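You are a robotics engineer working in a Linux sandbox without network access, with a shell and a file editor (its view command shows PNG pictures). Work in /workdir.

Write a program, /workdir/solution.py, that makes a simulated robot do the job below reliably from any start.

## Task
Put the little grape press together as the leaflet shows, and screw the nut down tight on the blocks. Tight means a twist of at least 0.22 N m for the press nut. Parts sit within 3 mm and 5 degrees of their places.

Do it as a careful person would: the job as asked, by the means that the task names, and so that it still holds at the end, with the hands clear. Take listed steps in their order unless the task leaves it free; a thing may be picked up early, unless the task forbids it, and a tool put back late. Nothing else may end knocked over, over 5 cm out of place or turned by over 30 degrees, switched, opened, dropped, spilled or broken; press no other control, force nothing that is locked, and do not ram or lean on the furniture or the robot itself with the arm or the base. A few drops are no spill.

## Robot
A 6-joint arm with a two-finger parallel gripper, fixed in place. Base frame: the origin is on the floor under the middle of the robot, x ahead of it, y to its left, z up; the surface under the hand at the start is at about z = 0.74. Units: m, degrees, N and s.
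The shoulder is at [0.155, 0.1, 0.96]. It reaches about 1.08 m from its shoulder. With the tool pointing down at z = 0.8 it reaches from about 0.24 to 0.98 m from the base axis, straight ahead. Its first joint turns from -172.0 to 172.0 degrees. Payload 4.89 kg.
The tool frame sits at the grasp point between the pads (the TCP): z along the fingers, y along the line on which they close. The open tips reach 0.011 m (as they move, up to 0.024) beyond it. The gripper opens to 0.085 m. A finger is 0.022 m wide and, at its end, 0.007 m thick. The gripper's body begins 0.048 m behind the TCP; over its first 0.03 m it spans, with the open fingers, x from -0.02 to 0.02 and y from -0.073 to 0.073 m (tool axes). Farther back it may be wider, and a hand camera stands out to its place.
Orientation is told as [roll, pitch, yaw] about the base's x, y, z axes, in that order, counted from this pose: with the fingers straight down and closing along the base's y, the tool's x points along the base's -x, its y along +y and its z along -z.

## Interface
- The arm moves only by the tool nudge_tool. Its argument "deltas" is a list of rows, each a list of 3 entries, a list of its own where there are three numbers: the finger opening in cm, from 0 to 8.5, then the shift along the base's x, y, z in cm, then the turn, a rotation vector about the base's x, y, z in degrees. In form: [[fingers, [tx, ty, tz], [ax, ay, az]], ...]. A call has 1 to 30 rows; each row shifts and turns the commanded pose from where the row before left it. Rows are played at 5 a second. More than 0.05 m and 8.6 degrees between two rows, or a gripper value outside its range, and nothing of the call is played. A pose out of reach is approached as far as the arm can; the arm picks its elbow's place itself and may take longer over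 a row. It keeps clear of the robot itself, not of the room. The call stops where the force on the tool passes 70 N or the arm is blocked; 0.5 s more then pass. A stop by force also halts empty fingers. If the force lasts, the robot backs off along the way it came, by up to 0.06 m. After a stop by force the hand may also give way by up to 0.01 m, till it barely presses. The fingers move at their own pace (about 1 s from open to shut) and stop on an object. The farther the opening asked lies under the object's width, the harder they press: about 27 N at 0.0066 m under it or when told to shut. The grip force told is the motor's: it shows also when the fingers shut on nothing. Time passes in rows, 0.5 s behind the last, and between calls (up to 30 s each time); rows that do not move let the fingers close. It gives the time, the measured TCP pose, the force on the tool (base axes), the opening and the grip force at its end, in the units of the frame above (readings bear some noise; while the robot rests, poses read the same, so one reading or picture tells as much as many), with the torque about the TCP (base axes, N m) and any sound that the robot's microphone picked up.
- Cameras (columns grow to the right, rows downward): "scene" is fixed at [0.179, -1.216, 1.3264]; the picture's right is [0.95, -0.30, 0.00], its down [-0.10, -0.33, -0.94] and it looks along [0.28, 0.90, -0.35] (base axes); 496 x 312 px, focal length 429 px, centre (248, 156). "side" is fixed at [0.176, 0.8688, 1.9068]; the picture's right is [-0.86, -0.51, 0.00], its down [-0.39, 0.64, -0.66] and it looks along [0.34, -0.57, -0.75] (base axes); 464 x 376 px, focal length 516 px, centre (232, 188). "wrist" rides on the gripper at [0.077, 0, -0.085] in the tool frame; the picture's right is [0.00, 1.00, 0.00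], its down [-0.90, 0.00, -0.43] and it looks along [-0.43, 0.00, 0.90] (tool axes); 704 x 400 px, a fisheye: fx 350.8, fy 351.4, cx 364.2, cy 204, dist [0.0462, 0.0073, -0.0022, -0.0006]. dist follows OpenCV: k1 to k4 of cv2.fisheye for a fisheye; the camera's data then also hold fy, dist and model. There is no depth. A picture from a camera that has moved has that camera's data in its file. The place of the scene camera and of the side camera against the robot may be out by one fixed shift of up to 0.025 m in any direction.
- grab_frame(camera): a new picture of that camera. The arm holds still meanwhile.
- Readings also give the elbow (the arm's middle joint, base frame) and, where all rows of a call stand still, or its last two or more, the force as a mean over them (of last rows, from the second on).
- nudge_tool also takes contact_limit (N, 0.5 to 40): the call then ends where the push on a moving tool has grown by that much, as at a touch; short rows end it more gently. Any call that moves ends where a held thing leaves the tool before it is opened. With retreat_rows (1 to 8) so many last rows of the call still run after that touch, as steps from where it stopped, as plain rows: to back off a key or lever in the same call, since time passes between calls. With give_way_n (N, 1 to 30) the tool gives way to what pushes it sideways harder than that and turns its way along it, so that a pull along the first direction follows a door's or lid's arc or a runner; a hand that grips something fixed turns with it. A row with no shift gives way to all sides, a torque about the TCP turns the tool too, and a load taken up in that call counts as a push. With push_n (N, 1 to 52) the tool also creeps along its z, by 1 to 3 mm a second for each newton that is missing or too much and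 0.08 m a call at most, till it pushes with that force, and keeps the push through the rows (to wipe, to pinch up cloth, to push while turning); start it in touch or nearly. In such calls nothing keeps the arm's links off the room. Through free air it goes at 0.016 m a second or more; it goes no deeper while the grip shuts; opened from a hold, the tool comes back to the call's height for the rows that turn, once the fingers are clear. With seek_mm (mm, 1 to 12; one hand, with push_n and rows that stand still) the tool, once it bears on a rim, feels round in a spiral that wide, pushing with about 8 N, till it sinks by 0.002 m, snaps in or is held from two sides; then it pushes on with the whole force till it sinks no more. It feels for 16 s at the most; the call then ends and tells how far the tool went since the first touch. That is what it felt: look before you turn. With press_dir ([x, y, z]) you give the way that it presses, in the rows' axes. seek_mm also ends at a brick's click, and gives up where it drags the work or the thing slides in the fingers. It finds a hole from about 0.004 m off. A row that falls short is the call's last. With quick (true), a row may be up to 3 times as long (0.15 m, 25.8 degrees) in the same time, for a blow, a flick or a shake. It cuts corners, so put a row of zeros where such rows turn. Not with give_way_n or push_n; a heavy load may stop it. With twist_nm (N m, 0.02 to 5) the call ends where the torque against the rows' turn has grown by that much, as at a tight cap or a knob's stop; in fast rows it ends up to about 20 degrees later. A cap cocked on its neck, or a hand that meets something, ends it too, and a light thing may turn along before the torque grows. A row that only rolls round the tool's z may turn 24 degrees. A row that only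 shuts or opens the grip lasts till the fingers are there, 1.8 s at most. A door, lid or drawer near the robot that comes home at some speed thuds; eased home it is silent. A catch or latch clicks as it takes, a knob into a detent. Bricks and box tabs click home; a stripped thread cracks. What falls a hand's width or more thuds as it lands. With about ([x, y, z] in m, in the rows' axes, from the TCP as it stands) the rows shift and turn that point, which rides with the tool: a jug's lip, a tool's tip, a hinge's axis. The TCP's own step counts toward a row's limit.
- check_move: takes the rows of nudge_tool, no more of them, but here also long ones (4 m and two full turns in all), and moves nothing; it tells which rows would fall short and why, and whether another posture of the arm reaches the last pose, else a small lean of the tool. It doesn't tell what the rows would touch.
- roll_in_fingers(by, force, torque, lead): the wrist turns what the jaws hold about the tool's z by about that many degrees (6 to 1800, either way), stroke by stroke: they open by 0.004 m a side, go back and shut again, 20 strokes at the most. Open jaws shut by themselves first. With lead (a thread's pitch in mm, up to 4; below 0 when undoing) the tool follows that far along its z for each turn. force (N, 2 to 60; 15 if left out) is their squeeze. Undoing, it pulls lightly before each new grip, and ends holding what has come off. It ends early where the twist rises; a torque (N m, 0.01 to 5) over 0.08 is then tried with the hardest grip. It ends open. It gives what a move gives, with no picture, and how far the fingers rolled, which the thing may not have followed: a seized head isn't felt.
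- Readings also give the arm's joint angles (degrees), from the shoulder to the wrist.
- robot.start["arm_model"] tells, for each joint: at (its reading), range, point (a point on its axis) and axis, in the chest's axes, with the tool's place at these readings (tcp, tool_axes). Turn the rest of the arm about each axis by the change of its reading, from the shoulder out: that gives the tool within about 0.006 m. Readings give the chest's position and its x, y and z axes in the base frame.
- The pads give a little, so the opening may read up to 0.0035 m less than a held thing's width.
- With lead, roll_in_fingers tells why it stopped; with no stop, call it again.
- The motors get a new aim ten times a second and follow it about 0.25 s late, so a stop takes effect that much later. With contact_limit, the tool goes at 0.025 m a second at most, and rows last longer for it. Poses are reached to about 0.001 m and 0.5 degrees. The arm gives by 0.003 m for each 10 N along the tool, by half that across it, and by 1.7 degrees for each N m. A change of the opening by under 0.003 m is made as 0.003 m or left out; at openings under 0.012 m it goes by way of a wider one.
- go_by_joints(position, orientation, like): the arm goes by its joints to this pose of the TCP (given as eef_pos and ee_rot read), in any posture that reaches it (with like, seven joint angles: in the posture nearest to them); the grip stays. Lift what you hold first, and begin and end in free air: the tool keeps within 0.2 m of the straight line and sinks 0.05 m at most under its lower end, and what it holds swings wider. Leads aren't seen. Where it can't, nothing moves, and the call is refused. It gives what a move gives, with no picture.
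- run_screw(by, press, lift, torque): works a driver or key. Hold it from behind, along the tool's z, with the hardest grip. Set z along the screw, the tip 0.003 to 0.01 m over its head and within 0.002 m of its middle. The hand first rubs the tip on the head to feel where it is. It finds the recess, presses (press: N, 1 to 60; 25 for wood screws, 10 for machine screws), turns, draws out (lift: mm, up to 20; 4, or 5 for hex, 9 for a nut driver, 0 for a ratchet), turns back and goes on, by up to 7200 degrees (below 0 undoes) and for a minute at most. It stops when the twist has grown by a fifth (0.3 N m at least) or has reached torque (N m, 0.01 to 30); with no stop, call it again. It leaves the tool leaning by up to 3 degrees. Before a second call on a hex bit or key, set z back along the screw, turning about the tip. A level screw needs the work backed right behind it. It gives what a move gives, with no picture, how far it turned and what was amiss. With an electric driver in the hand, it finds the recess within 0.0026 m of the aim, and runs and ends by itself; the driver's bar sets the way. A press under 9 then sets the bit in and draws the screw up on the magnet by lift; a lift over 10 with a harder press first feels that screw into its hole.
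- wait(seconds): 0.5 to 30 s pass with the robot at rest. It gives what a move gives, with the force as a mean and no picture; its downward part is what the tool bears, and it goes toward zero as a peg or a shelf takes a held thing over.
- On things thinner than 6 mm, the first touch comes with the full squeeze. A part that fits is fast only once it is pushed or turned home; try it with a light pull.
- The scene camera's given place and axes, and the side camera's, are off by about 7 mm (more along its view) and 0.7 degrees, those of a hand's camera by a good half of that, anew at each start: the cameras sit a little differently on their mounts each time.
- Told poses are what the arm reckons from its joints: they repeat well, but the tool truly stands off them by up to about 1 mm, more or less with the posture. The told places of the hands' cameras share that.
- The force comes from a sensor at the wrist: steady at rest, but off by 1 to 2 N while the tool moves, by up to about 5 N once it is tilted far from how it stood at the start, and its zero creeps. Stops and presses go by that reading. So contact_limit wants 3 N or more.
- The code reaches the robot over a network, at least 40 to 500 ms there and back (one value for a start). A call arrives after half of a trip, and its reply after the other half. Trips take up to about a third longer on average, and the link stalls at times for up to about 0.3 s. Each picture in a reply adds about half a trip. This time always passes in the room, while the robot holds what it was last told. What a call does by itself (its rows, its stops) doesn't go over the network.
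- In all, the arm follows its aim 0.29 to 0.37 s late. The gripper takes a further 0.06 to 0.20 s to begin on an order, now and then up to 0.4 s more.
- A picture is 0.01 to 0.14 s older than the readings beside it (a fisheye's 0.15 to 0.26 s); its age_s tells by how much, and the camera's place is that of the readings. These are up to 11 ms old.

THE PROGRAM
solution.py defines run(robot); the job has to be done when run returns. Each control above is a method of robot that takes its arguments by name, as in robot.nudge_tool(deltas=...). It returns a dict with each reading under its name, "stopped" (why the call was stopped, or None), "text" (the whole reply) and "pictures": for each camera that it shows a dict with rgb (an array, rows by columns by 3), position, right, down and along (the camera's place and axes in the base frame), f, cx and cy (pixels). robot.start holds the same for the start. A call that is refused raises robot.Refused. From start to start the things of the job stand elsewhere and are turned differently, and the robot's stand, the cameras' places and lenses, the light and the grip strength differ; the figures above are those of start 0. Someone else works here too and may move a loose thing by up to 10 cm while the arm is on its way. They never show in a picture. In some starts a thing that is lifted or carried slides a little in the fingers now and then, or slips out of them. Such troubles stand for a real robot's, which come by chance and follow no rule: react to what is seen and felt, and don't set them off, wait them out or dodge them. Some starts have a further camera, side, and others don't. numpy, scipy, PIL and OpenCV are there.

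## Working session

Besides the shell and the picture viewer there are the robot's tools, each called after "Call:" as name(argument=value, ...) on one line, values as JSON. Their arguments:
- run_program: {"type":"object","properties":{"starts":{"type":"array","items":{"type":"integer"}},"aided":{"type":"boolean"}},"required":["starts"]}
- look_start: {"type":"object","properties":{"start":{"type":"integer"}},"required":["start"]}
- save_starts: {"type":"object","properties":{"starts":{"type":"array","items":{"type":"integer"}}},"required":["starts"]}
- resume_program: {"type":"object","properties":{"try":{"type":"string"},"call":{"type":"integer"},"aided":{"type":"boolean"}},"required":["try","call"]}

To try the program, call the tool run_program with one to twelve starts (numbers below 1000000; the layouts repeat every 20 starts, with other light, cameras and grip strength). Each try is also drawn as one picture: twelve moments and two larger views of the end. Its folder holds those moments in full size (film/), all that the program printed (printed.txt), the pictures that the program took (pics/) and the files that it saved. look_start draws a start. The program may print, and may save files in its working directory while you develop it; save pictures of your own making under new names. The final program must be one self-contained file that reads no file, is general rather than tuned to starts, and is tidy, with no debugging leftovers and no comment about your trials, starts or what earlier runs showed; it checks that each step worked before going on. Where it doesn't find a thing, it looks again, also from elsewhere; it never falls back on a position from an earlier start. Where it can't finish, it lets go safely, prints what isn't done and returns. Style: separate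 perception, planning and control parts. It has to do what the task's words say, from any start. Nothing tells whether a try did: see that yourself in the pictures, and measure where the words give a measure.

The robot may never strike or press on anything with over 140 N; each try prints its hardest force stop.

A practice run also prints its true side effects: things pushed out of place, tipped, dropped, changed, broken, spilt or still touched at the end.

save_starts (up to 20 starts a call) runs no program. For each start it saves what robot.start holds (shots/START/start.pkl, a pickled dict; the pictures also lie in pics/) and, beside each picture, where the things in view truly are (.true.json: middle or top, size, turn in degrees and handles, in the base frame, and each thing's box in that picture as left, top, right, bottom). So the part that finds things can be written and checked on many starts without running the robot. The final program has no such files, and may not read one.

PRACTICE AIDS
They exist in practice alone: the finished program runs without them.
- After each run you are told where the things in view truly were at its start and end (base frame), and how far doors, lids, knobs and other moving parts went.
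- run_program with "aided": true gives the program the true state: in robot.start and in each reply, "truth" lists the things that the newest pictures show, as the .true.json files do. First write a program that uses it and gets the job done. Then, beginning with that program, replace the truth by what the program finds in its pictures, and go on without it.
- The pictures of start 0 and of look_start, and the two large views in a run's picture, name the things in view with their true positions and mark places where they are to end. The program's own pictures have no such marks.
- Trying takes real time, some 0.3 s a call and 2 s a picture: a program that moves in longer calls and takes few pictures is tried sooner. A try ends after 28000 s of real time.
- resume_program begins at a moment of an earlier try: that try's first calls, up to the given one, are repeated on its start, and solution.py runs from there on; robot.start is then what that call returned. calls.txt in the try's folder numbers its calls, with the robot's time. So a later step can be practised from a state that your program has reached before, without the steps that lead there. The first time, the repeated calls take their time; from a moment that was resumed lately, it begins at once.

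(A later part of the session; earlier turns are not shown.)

```bash
cd /workdir && ls -la . src dev tmp | head -120 && wc -l src/*.py && cat src/a_geometry.py
```

```text
.:
total 112
drwxr-xr-x  9 agent agent  4096 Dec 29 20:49 .
drwxr-xr-x 22 root  root   4096 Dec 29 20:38 ..
drwxr-xr-x  2 agent agent  4096 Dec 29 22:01 dev
drwxr-xr-x  2 agent agent  4096 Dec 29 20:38 pics
drwxr-xr-x 27 agent agent  4096 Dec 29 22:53 runs
drwxr-xr-x 22 agent agent  4096 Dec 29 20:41 shots
-rw-r--r--  1 agent agent 74741 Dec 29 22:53 solution.py
drwxr-xr-x  2 agent agent  4096 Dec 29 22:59 src
drwxr-xr-x  3 agent agent  4096 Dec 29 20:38 start0
drwxr-xr-x  2 agent agent  4096 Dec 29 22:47 tmp

dev:
total 80
drwxr-xr-x 2 agent agent 4096 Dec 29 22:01 .
drwxr-xr-x 9 agent agent 4096 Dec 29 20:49 ..
-rw-r--r-- 1 agent agent  359 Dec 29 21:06 build.py
-rw-r--r-- 1 agent agent 1563 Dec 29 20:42 geo.py
-rw-r--r-- 1 agent agent  945 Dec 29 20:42 lay.py
-rw-r--r-- 1 agent agent 1533 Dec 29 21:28 load.py
-rw-r--r-- 1 agent agent 9131 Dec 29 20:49 meas.py
-rw-r--r-- 1 agent agent  752 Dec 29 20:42 mont.py
-rw-r--r-- 1 agent agent 1648 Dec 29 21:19 o_detect.py
-rw-r--r-- 1 agent agent 3941 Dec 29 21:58 o_pads.py
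-rw-r--r-- 1 agent agent  756 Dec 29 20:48 ortho.py
-rw-r--r-- 1 agent agent 2152 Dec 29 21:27 replay.py
-rw-r--r-- 1 agent agent  855 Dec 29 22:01 resume.py
-rw-r--r-- 1 agent agent 1030 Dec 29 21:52 slips.py
-rw-r--r-- 1 agent agent 2251 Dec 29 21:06 t_gather.py
-rw-r--r-- 1 agent agent 2886 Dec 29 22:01 t_log.py
-rw-r--r-- 1 agent agent  796 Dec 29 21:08 t_probe.py
-rw-r--r-- 1 agent agent 1698 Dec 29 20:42 xlib.py

src:
total 96
drwxr-xr-x 2 agent agent  4096 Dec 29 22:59 .
drwxr-xr-x 9 agent agent  4096 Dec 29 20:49 ..
-rw-r--r-- 1 agent agent 10681 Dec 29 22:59 a_geometry.py
-rw-r--r-- 1 agent agent  9733 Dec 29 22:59 b_models.py
-rw-r--r-- 1 agent agent 28793 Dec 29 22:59 c_perception.py
-rw-r--r-- 1 agent agent  4684 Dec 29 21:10 d_kinematics.py
-rw-r--r-- 1 agent agent  7995 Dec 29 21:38 e_planning.py
-rw-r--r-- 1 agent agent  2619 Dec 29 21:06 f_arm.py
-rw-r--r-- 1 agent agent  8670 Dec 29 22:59 g_task.py

tmp:
total 151668
drwxr-xr-x 2 agent agent      4096 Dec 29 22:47 .
drwxr-xr-x 9 agent agent      4096 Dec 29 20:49 ..
-rw-r--r-- 1 agent agent   1087241 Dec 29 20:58 a.png
-rw-r--r-- 1 agent agent   3349408 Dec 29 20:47 b.png
-rw-r--r-- 1 agent agent   3458617 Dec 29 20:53 c.png
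-rw-r--r-- 1 agent agent      1165 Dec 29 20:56 c1.py
-rw-r--r-- 1 agent agent      2194 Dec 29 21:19 det0.pkl
-rw-r--r-- 1 agent agent      2194 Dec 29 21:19 det1.pkl
-rw-r--r-- 1 agent agent      2194 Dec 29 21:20 det10.pkl
-rw-r--r-- 1 agent agent      2194 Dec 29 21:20 det12.pkl
-rw-r--r-- 1 agent agent      2194 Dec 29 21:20 det17.pkl
-rw-r--r-- 1 agent agent      2194 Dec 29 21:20 det18.pkl
-rw-r--r-- 1 agent agent      2194 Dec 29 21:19 det4.pkl
-rw-r--r-- 1 agent agent      2194 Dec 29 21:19 det5.pkl
-rw-r--r-- 1 agent agent      2194 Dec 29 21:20 det6.pkl
-rw-r--r-- 1 agent agent       794 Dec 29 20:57 h.py
-rw-r--r-- 1 agent agent      1606 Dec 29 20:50 m1.pkl
-rw-r--r-- 1 agent agent       994 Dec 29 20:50 m1.py
-rw-r--r-- 1 agent agent      1551 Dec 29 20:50 m2.pkl
-rw-r--r-- 1 agent agent      1509 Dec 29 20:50 m2.py
-rw-r--r-- 1 agent agent      1547 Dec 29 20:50 m3.pkl
-rw-r--r-- 1 agent agent       906 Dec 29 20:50 m3.py
-rw-r--r-- 1 agent agent      1251 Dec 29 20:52 m4.py
-rw-r--r-- 1 agent agent       545 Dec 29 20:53 m5.py
-rw-r--r-- 1 agent agent       751 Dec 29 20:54 m6.py
-rw-r--r-- 1 agent agent 146308821 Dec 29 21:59 pads_data.pkl
-rw-r--r-- 1 agent agent      1341 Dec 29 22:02 t_nut.py
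-rw-r--r-- 1 agent agent      2221 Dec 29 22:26 t_nut2.py
-rw-r--r-- 1 agent agent      1531 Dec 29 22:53 t_nut3.py
-rw-r--r-- 1 agent agent      5674 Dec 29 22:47 t_resume.py
-rw-r--r-- 1 agent agent    985822 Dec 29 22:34 v.png
  261 src/a_geometry.py
  224 src/b_models.py
  534 src/c_perception.py
   91 src/d_kinematics.py
  160 src/e_planning.py
   63 src/f_arm.py
  160 src/g_task.py
 1493 total
"""Assemble the little grape press as its leaflet shows and screw the nut down.

The file has five parts: geometry, models of the parts, perception, planning and control.
Lengths are in metres and angles in degrees unless a name says otherwise.
"""
import functools
import itertools

import cv2
import numpy as np
from scipy import ndimage
from scipy.spatial.transform import Rotation

MM = 0.001


# ======================================================================================
# Geometry
# ======================================================================================

def shift(x=0.0, y=0.0, z=0.0):
    pose = np.eye(4)
    pose[:3, 3] = x, y, z
    return pose


def turn(axis, degrees):
    pose = np.eye(4)
    pose[:3, :3] = Rotation.from_euler(axis, degrees, degrees=True).as_matrix()
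    return pose


def upright(x, y, z, yaw=0.0):
    return shift(x, y, z) @ turn("z", yaw)


def twist(vectors):
    """The pose for three shifts and a rotation vector in radians; or the poses for many of them."""
    vectors = np.asarray(vectors, float)
    poses = np.tile(np.eye(4), (*vectors.shape[:-1], 1, 1))
    poses[..., :3, :3], poses[..., :3, 3] = Rotation.from_rotvec(vectors[..., 3:]).as_matrix(), vectors[..., :3]
    return poses


def untwist(pose):
    return np.concatenate([pose[:3, 3], Rotation.from_matrix(pose[:3, :3]).as_rotvec()])


def inverse(pose):
    result = np.eye(4)
    result[:3, :3] = pose[:3, :3].T
    result[:3, 3] = -pose[:3, :3].T @ pose[:3, 3]
    return result


def apply(pose, points):
    return np.asarray(points, float) @ pose[:3, :3].T + pose[:3, 3]


def apply_each(poses, points):
    """The points under each of many poses."""
    return points @ poses[:, :3, :3].transpose(0, 2, 1) + poses[:, None, :3, 3]


def about(point, pose):
    """The same turn, made about a point."""
    return shift(*point) @ pose @ shift(*-np.asarray(point))


def unit(vectors):
    return vectors / (np.linalg.norm(vectors, axis=-1, keepdims=True) + 1e-12)


def wrap(degrees, period=360.0):
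    return (degrees + period / 2) % period - period / 2


def yaw_of(pose):
    return float(np.degrees(np.arctan2(pose[1, 0], pose[0, 0])))


def tilt_of(pose):
    return float(np.degrees(np.arccos(np.clip(pose[2, 2], -1, 1))))


def gap(first, second):
    """Distance and angle between two poses."""
    difference = untwist(inverse(first) @ second)
    return float(np.linalg.norm(difference[:3])), float(np.degrees(np.linalg.norm(difference[3:])))


class Solid:
    """A box in its own frame, which may be turned down to a cylinder and bored along its z."""

    def __init__(self, low, high, colour, frame=None, outer=None, inner=None):
        self.low, self.high = np.array(low, float), np.array(high, float)
        self.colour, self.outer, self.inner = colour, outer, inner
        self.frame = np.eye(4) if frame is None else frame
        self.into = inverse(self.frame)

    @staticmethod
    def _within_radius(eye, rays, radius):
        a = rays[:, 0] ** 2 + rays[:, 1] ** 2 + 1e-15
        b = rays[:, :2] @ eye[:2]
        square = b * b - a * (eye[:2] @ eye[:2] - radius * radius)
        root = np.sqrt(np.maximum(square, 0))
        return np.where(square > 0, (-b - root) / a, np.inf), np.where(square > 0, (-b + root) / a, -np.inf)

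    def hit(self, eye, rays, grow=0.0):
        """How far each ray from the eye goes till it enters the solid (inf if it misses)."""
        eye, rays = apply(self.into, eye), rays @ self.into[:3, :3].T
        slope = 1.0 / np.where(np.abs(rays) < 1e-12, 1e-12, rays)
        first, second = (self.low - grow - eye) * slope, (self.high + grow - eye) * slope
        enter, leave = np.minimum(first, second).max(1), np.maximum(first, second).min(1)
        if self.outer:
            near, far = self._within_radius(eye, rays, self.outer + grow)
            enter, leave = np.maximum(enter, near), np.minimum(leave, far)
        if self.inner:
            near, far = self._within_radius(eye, rays, self.inner - grow)
            enter = np.where((enter > near) & (enter < far), far, enter)
        return np.where((enter < leave) & (enter > 0), enter, np.inf)

    def distance(self, points):
        """Signed distance of points from the solid (a lower bound near rounded corners)."""
        points = apply(self.into, points)
        beyond = np.maximum(self.low - points, points - self.high)
        if self.outer:
            radius = np.hypot(points[:, 0], points[:, 1])
            radial = np.maximum(radius - self.outer, (self.inner or -1.0) - radius)
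            beyond = np.stack([np.maximum(radial, beyond[:, :2].max(1)), beyond[:, 2]], 1)
        return np.linalg.norm(np.maximum(beyond, 0), axis=1) + np.minimum(beyond.max(1), 0)

    def skin(self, spacing):
        """Points on and just under the surface, about that far apart."""
        axes = [np.linspace(low, high, int(np.ceil((high - low) / spacing)) + 1) for low, high in zip(self.low, self.high)]
        points = np.stack(np.meshgrid(*axes), -1).reshape(-1, 3)
        if self.outer:
            radius = np.hypot(points[:, 0], points[:, 1]) + 1e-9
            wanted = np.clip(radius, self.inner or 0.0, self.outer)
            points[:, :2] *= (wanted / radius)[:, None]
            points = points[np.abs(wanted - radius) < spacing]
        points = apply(self.frame, points)
        return points[self.distance(points) > -0.5 * spacing]


class Shape:
    """A rigid thing: solids that hide and collide, and points along the edges that pictures show."""

    SPACING = 2.0 * MM

    def __init__(self, name):
        self.name = name
        self.solids, self.balls = [], []
        self.points, self.tangents = np.zeros((0, 3)), np.zeros((0, 3))

    def box(self, low, high, colour, frame=None):
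        self.solids.append(Solid(low, high, colour, frame))

    def tube(self, outer, bottom, top, colour, inner=None, frame=None):
        self.solids.append(Solid((-outer, -outer, bottom), (outer, outer, top), colour, frame, outer, inner))

    def _add(self, points, tangents, frame):
        frame = np.eye(4) if frame is None else frame
        self.points = np.vstack([self.points, apply(frame, points)])
        self.tangents = np.vstack([self.tangents, tangents @ frame[:3, :3].T])

    def line(self, start, end, frame=None, count=None):
        start, end = np.array(start, float), np.array(end, float)
        length = np.linalg.norm(end - start)
        count = count or max(1, int(round(length / self.SPACING - 1.03)))
        along = ((np.arange(count) + 1) / (count + 1))[:, None]
        self._add(start + along * (end - start), np.tile((end - start) / length, (count, 1)), frame)

    def loop(self, corners, frame=None, count=None):
        for start, end in zip(corners, list(corners[1:]) + [corners[0]]):
            self.line(start, end, frame, count)

    def rectangle(self, half_x, half_y, z, frame=None, count=None):
        self.loop([(-half_x, -half_y, z), (half_x, -half_y, z), (half_x, half_y, z), (-half_x, half_y, z)], frame, count)

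    def arc(self, radius, z, count, start=0.0, end=360.0):
        angle = np.radians(start + (np.arange(count) + 0.5) / count * (end - start))
        cos, sin = np.cos(angle), np.sin(angle)
        self._add(np.stack([radius * cos, radius * sin, np.full(count, z)], 1),
                  np.stack([-sin, cos, np.zeros(count)], 1), None)

    def include(self, other, frame):
        for solid in other.solids:
            self.solids.append(Solid(solid.low, solid.high, solid.colour, frame @ solid.frame, solid.outer, solid.inner))
        self._add(other.points, other.tangents, frame)

    def edges(self, eye):
        """Edge points and their directions, with the outlines of balls as seen from the eye."""
        points, tangents = [self.points], [self.tangents]
        angle = np.linspace(0, 2 * np.pi, 16, endpoint=False)[:, None]
        for centre, radius in self.balls:
            sight = unit(centre - eye)
            across = unit(np.cross(sight, (1.0, 0.013, 0.0)))
            spokes = np.cos(angle) * across + np.sin(angle) * np.cross(sight, across)
            points.append(centre + radius * spokes)
            tangents.append(np.cross(sight, spokes))
        return np.vstack(points), np.vstack(tangents)

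    @functools.lru_cache(maxsize=None)
    def skin(self, spacing, colour=None):
        return np.vstack([solid.skin(spacing) for solid in self.solids if colour in (None, solid.colour)])

    def distance(self, points):
        return np.min([solid.distance(points) for solid in self.solids], axis=0)

    @functools.lru_cache(maxsize=None)
    def layer(self, low, high, count):
        """So many points, spread at random, whose signed distance from the shape lies between two bounds."""
        middle, radius = self.ball
        points = middle + (radius + high) * np.random.default_rng(0).uniform(-1, 1, (60000, 3))
        distance = self.distance(points)
        return points[(low < distance) & (distance < high)][:count]

    def ball(self):
        """The middle and the radius of a ball round the whole shape."""
        corners = np.vstack([apply(solid.frame, list(itertools.product(*zip(solid.low, solid.high))))
                             for solid in self.solids])
        middle = (corners.min(0) + corners.max(0)) / 2
        return middle, float(np.linalg.norm(corners - middle, axis=1).max())

    @property
    def colour(self):
        return self.solids[0].colour


class Thing:
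    """A shape at a pose."""

    def __init__(self, shape, pose):
        self.shape, self.pose = shape, np.array(pose)

    @property
    def middle(self):
        return apply(self.pose, self.shape.ball[0])

    def distance(self, points):
        return self.shape.distance(apply(inverse(self.pose), points))

    def skin(self, spacing):
        return apply(self.pose, self.shape.skin(spacing))


def cast(things, eye, rays, grow=0.0):
    """Follow rays into a set of things: the distance to the first hit and the colour met there."""
    depth, colour = np.full(len(rays), np.inf), np.zeros(len(rays), int)
    for thing in things:
        aside = np.linalg.norm(np.cross(rays, thing.middle - eye), axis=1)
        near = np.flatnonzero(aside < thing.shape.ball[1] + 2 * abs(grow))
        into = inverse(thing.pose)
        local_eye, local_rays = apply(into, eye), rays[near] @ into[:3, :3].T
        for solid in thing.shape.solids if len(near) else ():
            reach = solid.hit(local_eye, local_rays, grow)
            nearer = reach < depth[near]
            depth[near[nearer]], colour[near[nearer]] = reach[nearer], solid.colour
    return depth, colour
```

```bash
cd /workdir && cat src/b_models.py
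```

```text
# ======================================================================================
# Models of the parts and of the hand, each in a frame at the middle of its underside
# ======================================================================================

WOOD, RED, STEEL, BLACK, PAPER = 1, 2, 3, 4, 5


def mm(*values):
    return np.array(values) * MM if len(values) > 1 else values[0] * MM


NOTCH_INNER, NOTCH_OUTER, NOTCH_DEPTH = mm(17.5, 38.4, 3.0)
BAR_HALF_WIDTH, BAR_OFFSET = mm(9.0, 28.0)
BLOCK_HALF_LENGTH, BLOCK_HEIGHT, BOARD_HEIGHT = mm(43.0, 38.0, 36.0)
STAVE_HALF_WIDTH, STAVE_HALF_THICKNESS, STAVE_HEIGHT = mm(18.0, 5.0, 100.0)
HOOP_INNER, HOOP_OUTER, HOOP_BAND, HOOP_HEIGHT = mm(61.7, 79.0, 15.5, 26.0)
NUT_HUB, NUT_HEIGHT = mm(15.5, 36.0)
PRESS_FLOOR, PRESS_RING, STACK_TOP, SPINDLE_TOP = mm(45.0, 65.0, 145.0, 173.0)
SLOTS = [turn("z", 40 * k) @ shift(0, mm(65)) for k in range(9)]
RACK_FLOOR = mm(8.0)
RACK_PLACES = [shift(mm(52) * i, mm(45) * j, RACK_FLOOR) for i in (-1, 0, 1) for j in (-1, 0, 1)]


def notched_top(half_length, height):
    """The outline of a bar's top with its two notches, from one end to the other."""
    low = height - NOTCH_DEPTH
    half = [(-half_length, height), (-NOTCH_OUTER, height), (-NOTCH_OUTER, low), (-NOTCH_INNER, low),
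            (-NOTCH_INNER, height)]
    return half + [(-x, z) for x, z in half[::-1]]


def add_bar(shape, outline, y, half_length, height, underside):
    """Add a notched bar that lies along x."""
    near, far = y - BAR_HALF_WIDTH, y + BAR_HALF_WIDTH
    for side in (near, far):
        shape.loop([(x, side, z) for x, z in outline])
    for x, z in outline:
        shape.line((x, near, z), (x, far, z))
    shape.box((-half_length, near, underside), (half_length, far, height - NOTCH_DEPTH), WOOD)
    for start, end in ((-half_length, -NOTCH_OUTER), (-NOTCH_INNER, NOTCH_INNER), (NOTCH_OUTER, half_length)):
        shape.box((start, near, 0), (end, far, height), WOOD)


def make_block():
    shape = Shape("block")
    top = notched_top(BLOCK_HALF_LENGTH, BLOCK_HEIGHT)
    outline = top + [(x, BLOCK_HEIGHT - z) for x, z in top[::-1]]
    add_bar(shape, outline, 0.0, BLOCK_HALF_LENGTH, BLOCK_HEIGHT, NOTCH_DEPTH)
    return shape


def make_board():
    shape = Shape("half board")
    radius, flat, plate, half_length = mm(54.4, 7.6, 11.4, 40.0)
    outline = [(-half_length, plate)] + notched_top(half_length, BOARD_HEIGHT) + [(half_length, plate)]
    add_bar(shape, outline, BAR_OFFSET, half_length, BOARD_HEIGHT, 0.0)
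    shape.solids.append(Solid((-radius, flat, 0), (radius, radius, plate), WOOD, outer=radius))
    corner, angle = np.sqrt(radius ** 2 - flat ** 2), np.degrees(np.arcsin(flat / radius))
    for z in (0.0, plate):
        shape.arc(radius, z, 70, angle, 180 - angle)
        shape.line((-corner, flat, z), (corner, flat, z))
    for x in (-corner, corner):
        shape.line((x, flat, 0), (x, flat, plate))
    return shape


def make_stave():
    """Its foot is tapered to lead it into a slot. The short edges get as many points as the long ones."""
    shape = Shape("stave")
    x, y, taper = STAVE_HALF_WIDTH, STAVE_HALF_THICKNESS, mm(6)
    shape.box((-x, -y, taper), (x, y, STAVE_HEIGHT), WOOD)
    shape.box((mm(1) - x, mm(1) - y, 0), (x - mm(1), y - mm(1), taper), WOOD)
    shape.rectangle(x - mm(0.2), y - mm(0.2), STAVE_HEIGHT - mm(0.2), count=12)
    shape.rectangle(x - mm(1), y - mm(1), 0.0, count=12)
    for corner in itertools.product((mm(0.2) - x, x - mm(0.2)), (mm(0.2) - y, y - mm(0.2))):
        shape.line((*corner, taper), (*corner, STAVE_HEIGHT), count=10)
    return shape


def make_rack():
    shape = Shape("rack")
    shape.box(mm(-88, -62, 0), mm(88, 62, 8), WOOD)
    for row, side in itertools.product((-45, 0, 45), (-10, 10)):
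        shape.box(mm(-85, row + side - 4, 0), mm(85, row + side + 4, 26), WOOD)
        shape.rectangle(*mm(85, 4, 26), shift(0, mm(row + side)))
    return shape


def make_full_rack():
    shape = Shape("rack of staves")
    shape.include(RACK, np.eye(4))
    for place in RACK_PLACES:
        shape.include(STAVE, place)
    return shape


def make_hoop():
    shape = Shape("hoop")
    shape.tube(HOOP_OUTER, HOOP_BAND, HOOP_HEIGHT, WOOD, HOOP_INNER)
    shape.tube(HOOP_OUTER, 0.0, HOOP_BAND, BLACK, mm(75))
    for radius, z in itertools.product((HOOP_INNER, HOOP_OUTER), (HOOP_BAND, HOOP_HEIGHT)):
        shape.arc(radius, z, 120)
    for radius in (mm(75), HOOP_OUTER):
        shape.arc(radius, 0.0, 120)
    return shape


def make_nut():
    shape = Shape("nut")
    flange, thickness, bore, reach, level, rod, ball = mm(36.0, 6.0, 6.2, 48.0, 27.0, 4.0, 7.5)
    shape.tube(flange, 0.0, thickness, RED)
    shape.tube(NUT_HUB, 0.0, NUT_HEIGHT, RED)
    shape.tube(rod, -reach, reach, RED, frame=shift(0, 0, level) @ turn("y", 90))
    for radius, z, count in ((flange, 0.0, 60), (flange, thickness, 60), (NUT_HUB, thickness, 30),
                             (NUT_HUB, NUT_HEIGHT, 40), (bore, NUT_HEIGHT, 20)):
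        shape.arc(radius, z, count)
    for x in (-reach, reach):
        shape.balls.append((np.array([x, 0, level]), ball))
        shape.tube(0.75 * ball, level - 0.65 * ball, level + 0.65 * ball, RED, frame=shift(x))
    return shape


def make_press():
    shape = Shape("press")
    inner, outer, pan_inner, pan_outer, rim, base, rib, rib_top = mm(55.3, 80, 105, 109, 61, 30, 6.6, 53)
    shape.tube(pan_outer, base, PRESS_FLOOR, RED)
    shape.tube(pan_outer, base, rim, RED, pan_inner)
    shape.tube(outer, base, PRESS_RING, RED, inner)
    shape.box((-inner, -rib, base), (inner, rib, rib_top), RED)
    shape.box(mm(-18, -135, 36), mm(18, -105, 58), RED)
    shape.tube(mm(6), PRESS_FLOOR, SPINDLE_TOP, STEEL)
    for slot in SLOTS:
        shape.rectangle(*mm(18.4, 5.35), PRESS_RING, slot)
    for radius, z, count in ((inner, PRESS_RING, 100), (outer, PRESS_RING, 100), (inner, PRESS_FLOOR, 40)):
        shape.arc(radius, z, count)
    for radius in (pan_inner, pan_outer):
        shape.arc(radius, rim, 120, -78, 258)
    for y in (-rib, rib):
        shape.line((mm(-53), y, rib_top), (mm(53), y, rib_top))
    return shape


def make_leaflet():
    """Its frame is at the middle of its lower edge, with y pointing to its back."""
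    shape = Shape("leaflet")
    shape.box(mm(-218, 0, 0), mm(218, 12, 305), PAPER, turn("x", -27))
    return shape


BLOCK, BOARD, STAVE, RACK, HOOP = make_block(), make_board(), make_stave(), make_rack(), make_hoop()
FULL_RACK, NUT, PRESS, LEAFLET = make_full_rack(), make_nut(), make_press(), make_leaflet()

PARTS = [BOARD] * 2 + [BLOCK] * 4 + [STAVE] * 9 + [HOOP, NUT]

# Turns after which a part is the same.
SAME = {
    BOARD: [np.eye(4)],
    BLOCK: [np.eye(4)] + [about(BLOCK.ball[0], turn(axis, 180)) for axis in "zxy"],
    STAVE: [np.eye(4), turn("z", 180)],
    HOOP: [turn("z", angle) for angle in range(0, 360, 30)],
    NUT: [np.eye(4), turn("z", 180)],
}


def resting(shape, orientation):
    """The pose in which a shape, so turned, touches the level z = 0 with its middle over the origin."""
    x, y, _ = apply(orientation, shape.ball[0])
    return shift(-x, -y, -apply(orientation, shape.skin(mm(3)))[:, 2].min()) @ orientation


# The ways in which a part is likeliest to lie after a fall.
LIES = {
    BOARD: [np.eye(4), turn("x", 180), turn("x", 115), turn("x", -125)],
    BLOCK: [np.eye(4), turn("x", 90), turn("y", 90)],
    STAVE: [np.eye(4), turn("x", 90), turn("y", 90)],
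    HOOP: [np.eye(4), turn("x", 180)],
    NUT: [np.eye(4), turn("x", 124), turn("y", 60)],
}

WIDEST = mm(85.0)
CAMERA_ON_TOOL = shift(0.077, 0, -0.0838) @ turn("y", -25.537) @ turn("z", 90)


def tip_reach(opening):
    """How far the finger tips stand out beyond the tool point; the fingers swing on links."""
    return mm(11 - 44) + np.sqrt(mm(57.5) ** 2 - (mm(37) - (WIDEST - min(opening, WIDEST)) / 2) ** 2)


@functools.lru_cache(maxsize=None)
def make_hand(millimetres):
    """The gripper and its camera in the tool frame, at an opening."""
    shape, half, tip = Shape("hand"), millimetres / 2, tip_reach(mm(millimetres)) / MM
    for fingers_side in (np.eye(4), turn("z", 180)):
        shape.box(mm(-11, half, tip - 37.5), mm(11, half + 7.5, tip), BLACK, fingers_side)
        shape.box(mm(-8, half + 1, tip - 16), mm(8, half + 11, tip - 5), BLACK, fingers_side)
        shape.box(mm(-8.5, half + 1, tip - 37.5), mm(8.5, half + 13, tip - 16), BLACK, fingers_side)
        shape.box(mm(-14, half + 1, tip - 55), mm(14, min(half + 33, 73), tip - 35), BLACK, fingers_side)
    shape.box(mm(-20, -half / 2 - 52, -78), mm(20, half / 2 + 52, -40), BLACK)
    shape.box(mm(-24, -45, -105), mm(24, 45, -78), BLACK)
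    shape.tube(mm(40), mm(-190), mm(-100), BLACK)
    shape.tube(mm(60), mm(-300), mm(-170), BLACK)
    shape.box(mm(-57, -20, -132), mm(-25, 20, -86), BLACK)
    shape.box(mm(38, -16, -135), mm(100, 16, -86), BLACK)
    return shape


def make_pads(opening):
    """The edges of the wide open fingers that stand out in every picture: light plates and dark rubber."""
    shape, half = Shape("pads"), opening / 2 / MM
    for side in (1, -1):
        rubber, plate, back = side * half, side * (half + 1.56), side * (half + 6.8)
        shape.line(mm(11, plate, -26.3), mm(11, plate, 10.5), count=16)
        shape.line(mm(11, back, -26.3), mm(11, back, -4), count=10)
        shape.line(mm(11, plate, -26.3), mm(11, back, -26.3), count=5)
        shape.line(mm(-10.6, rubber, -20), mm(-10.6, rubber, 10.95), count=12)
        shape.line(mm(-9, rubber, 10.95), mm(9, rubber, 10.95), count=10)
    shape.tube(mm(40), mm(-190), mm(-150), BLACK)
    return shape


def hand_at(tool, opening):
    return Thing(make_hand(int(round(opening / MM))), tool)
```

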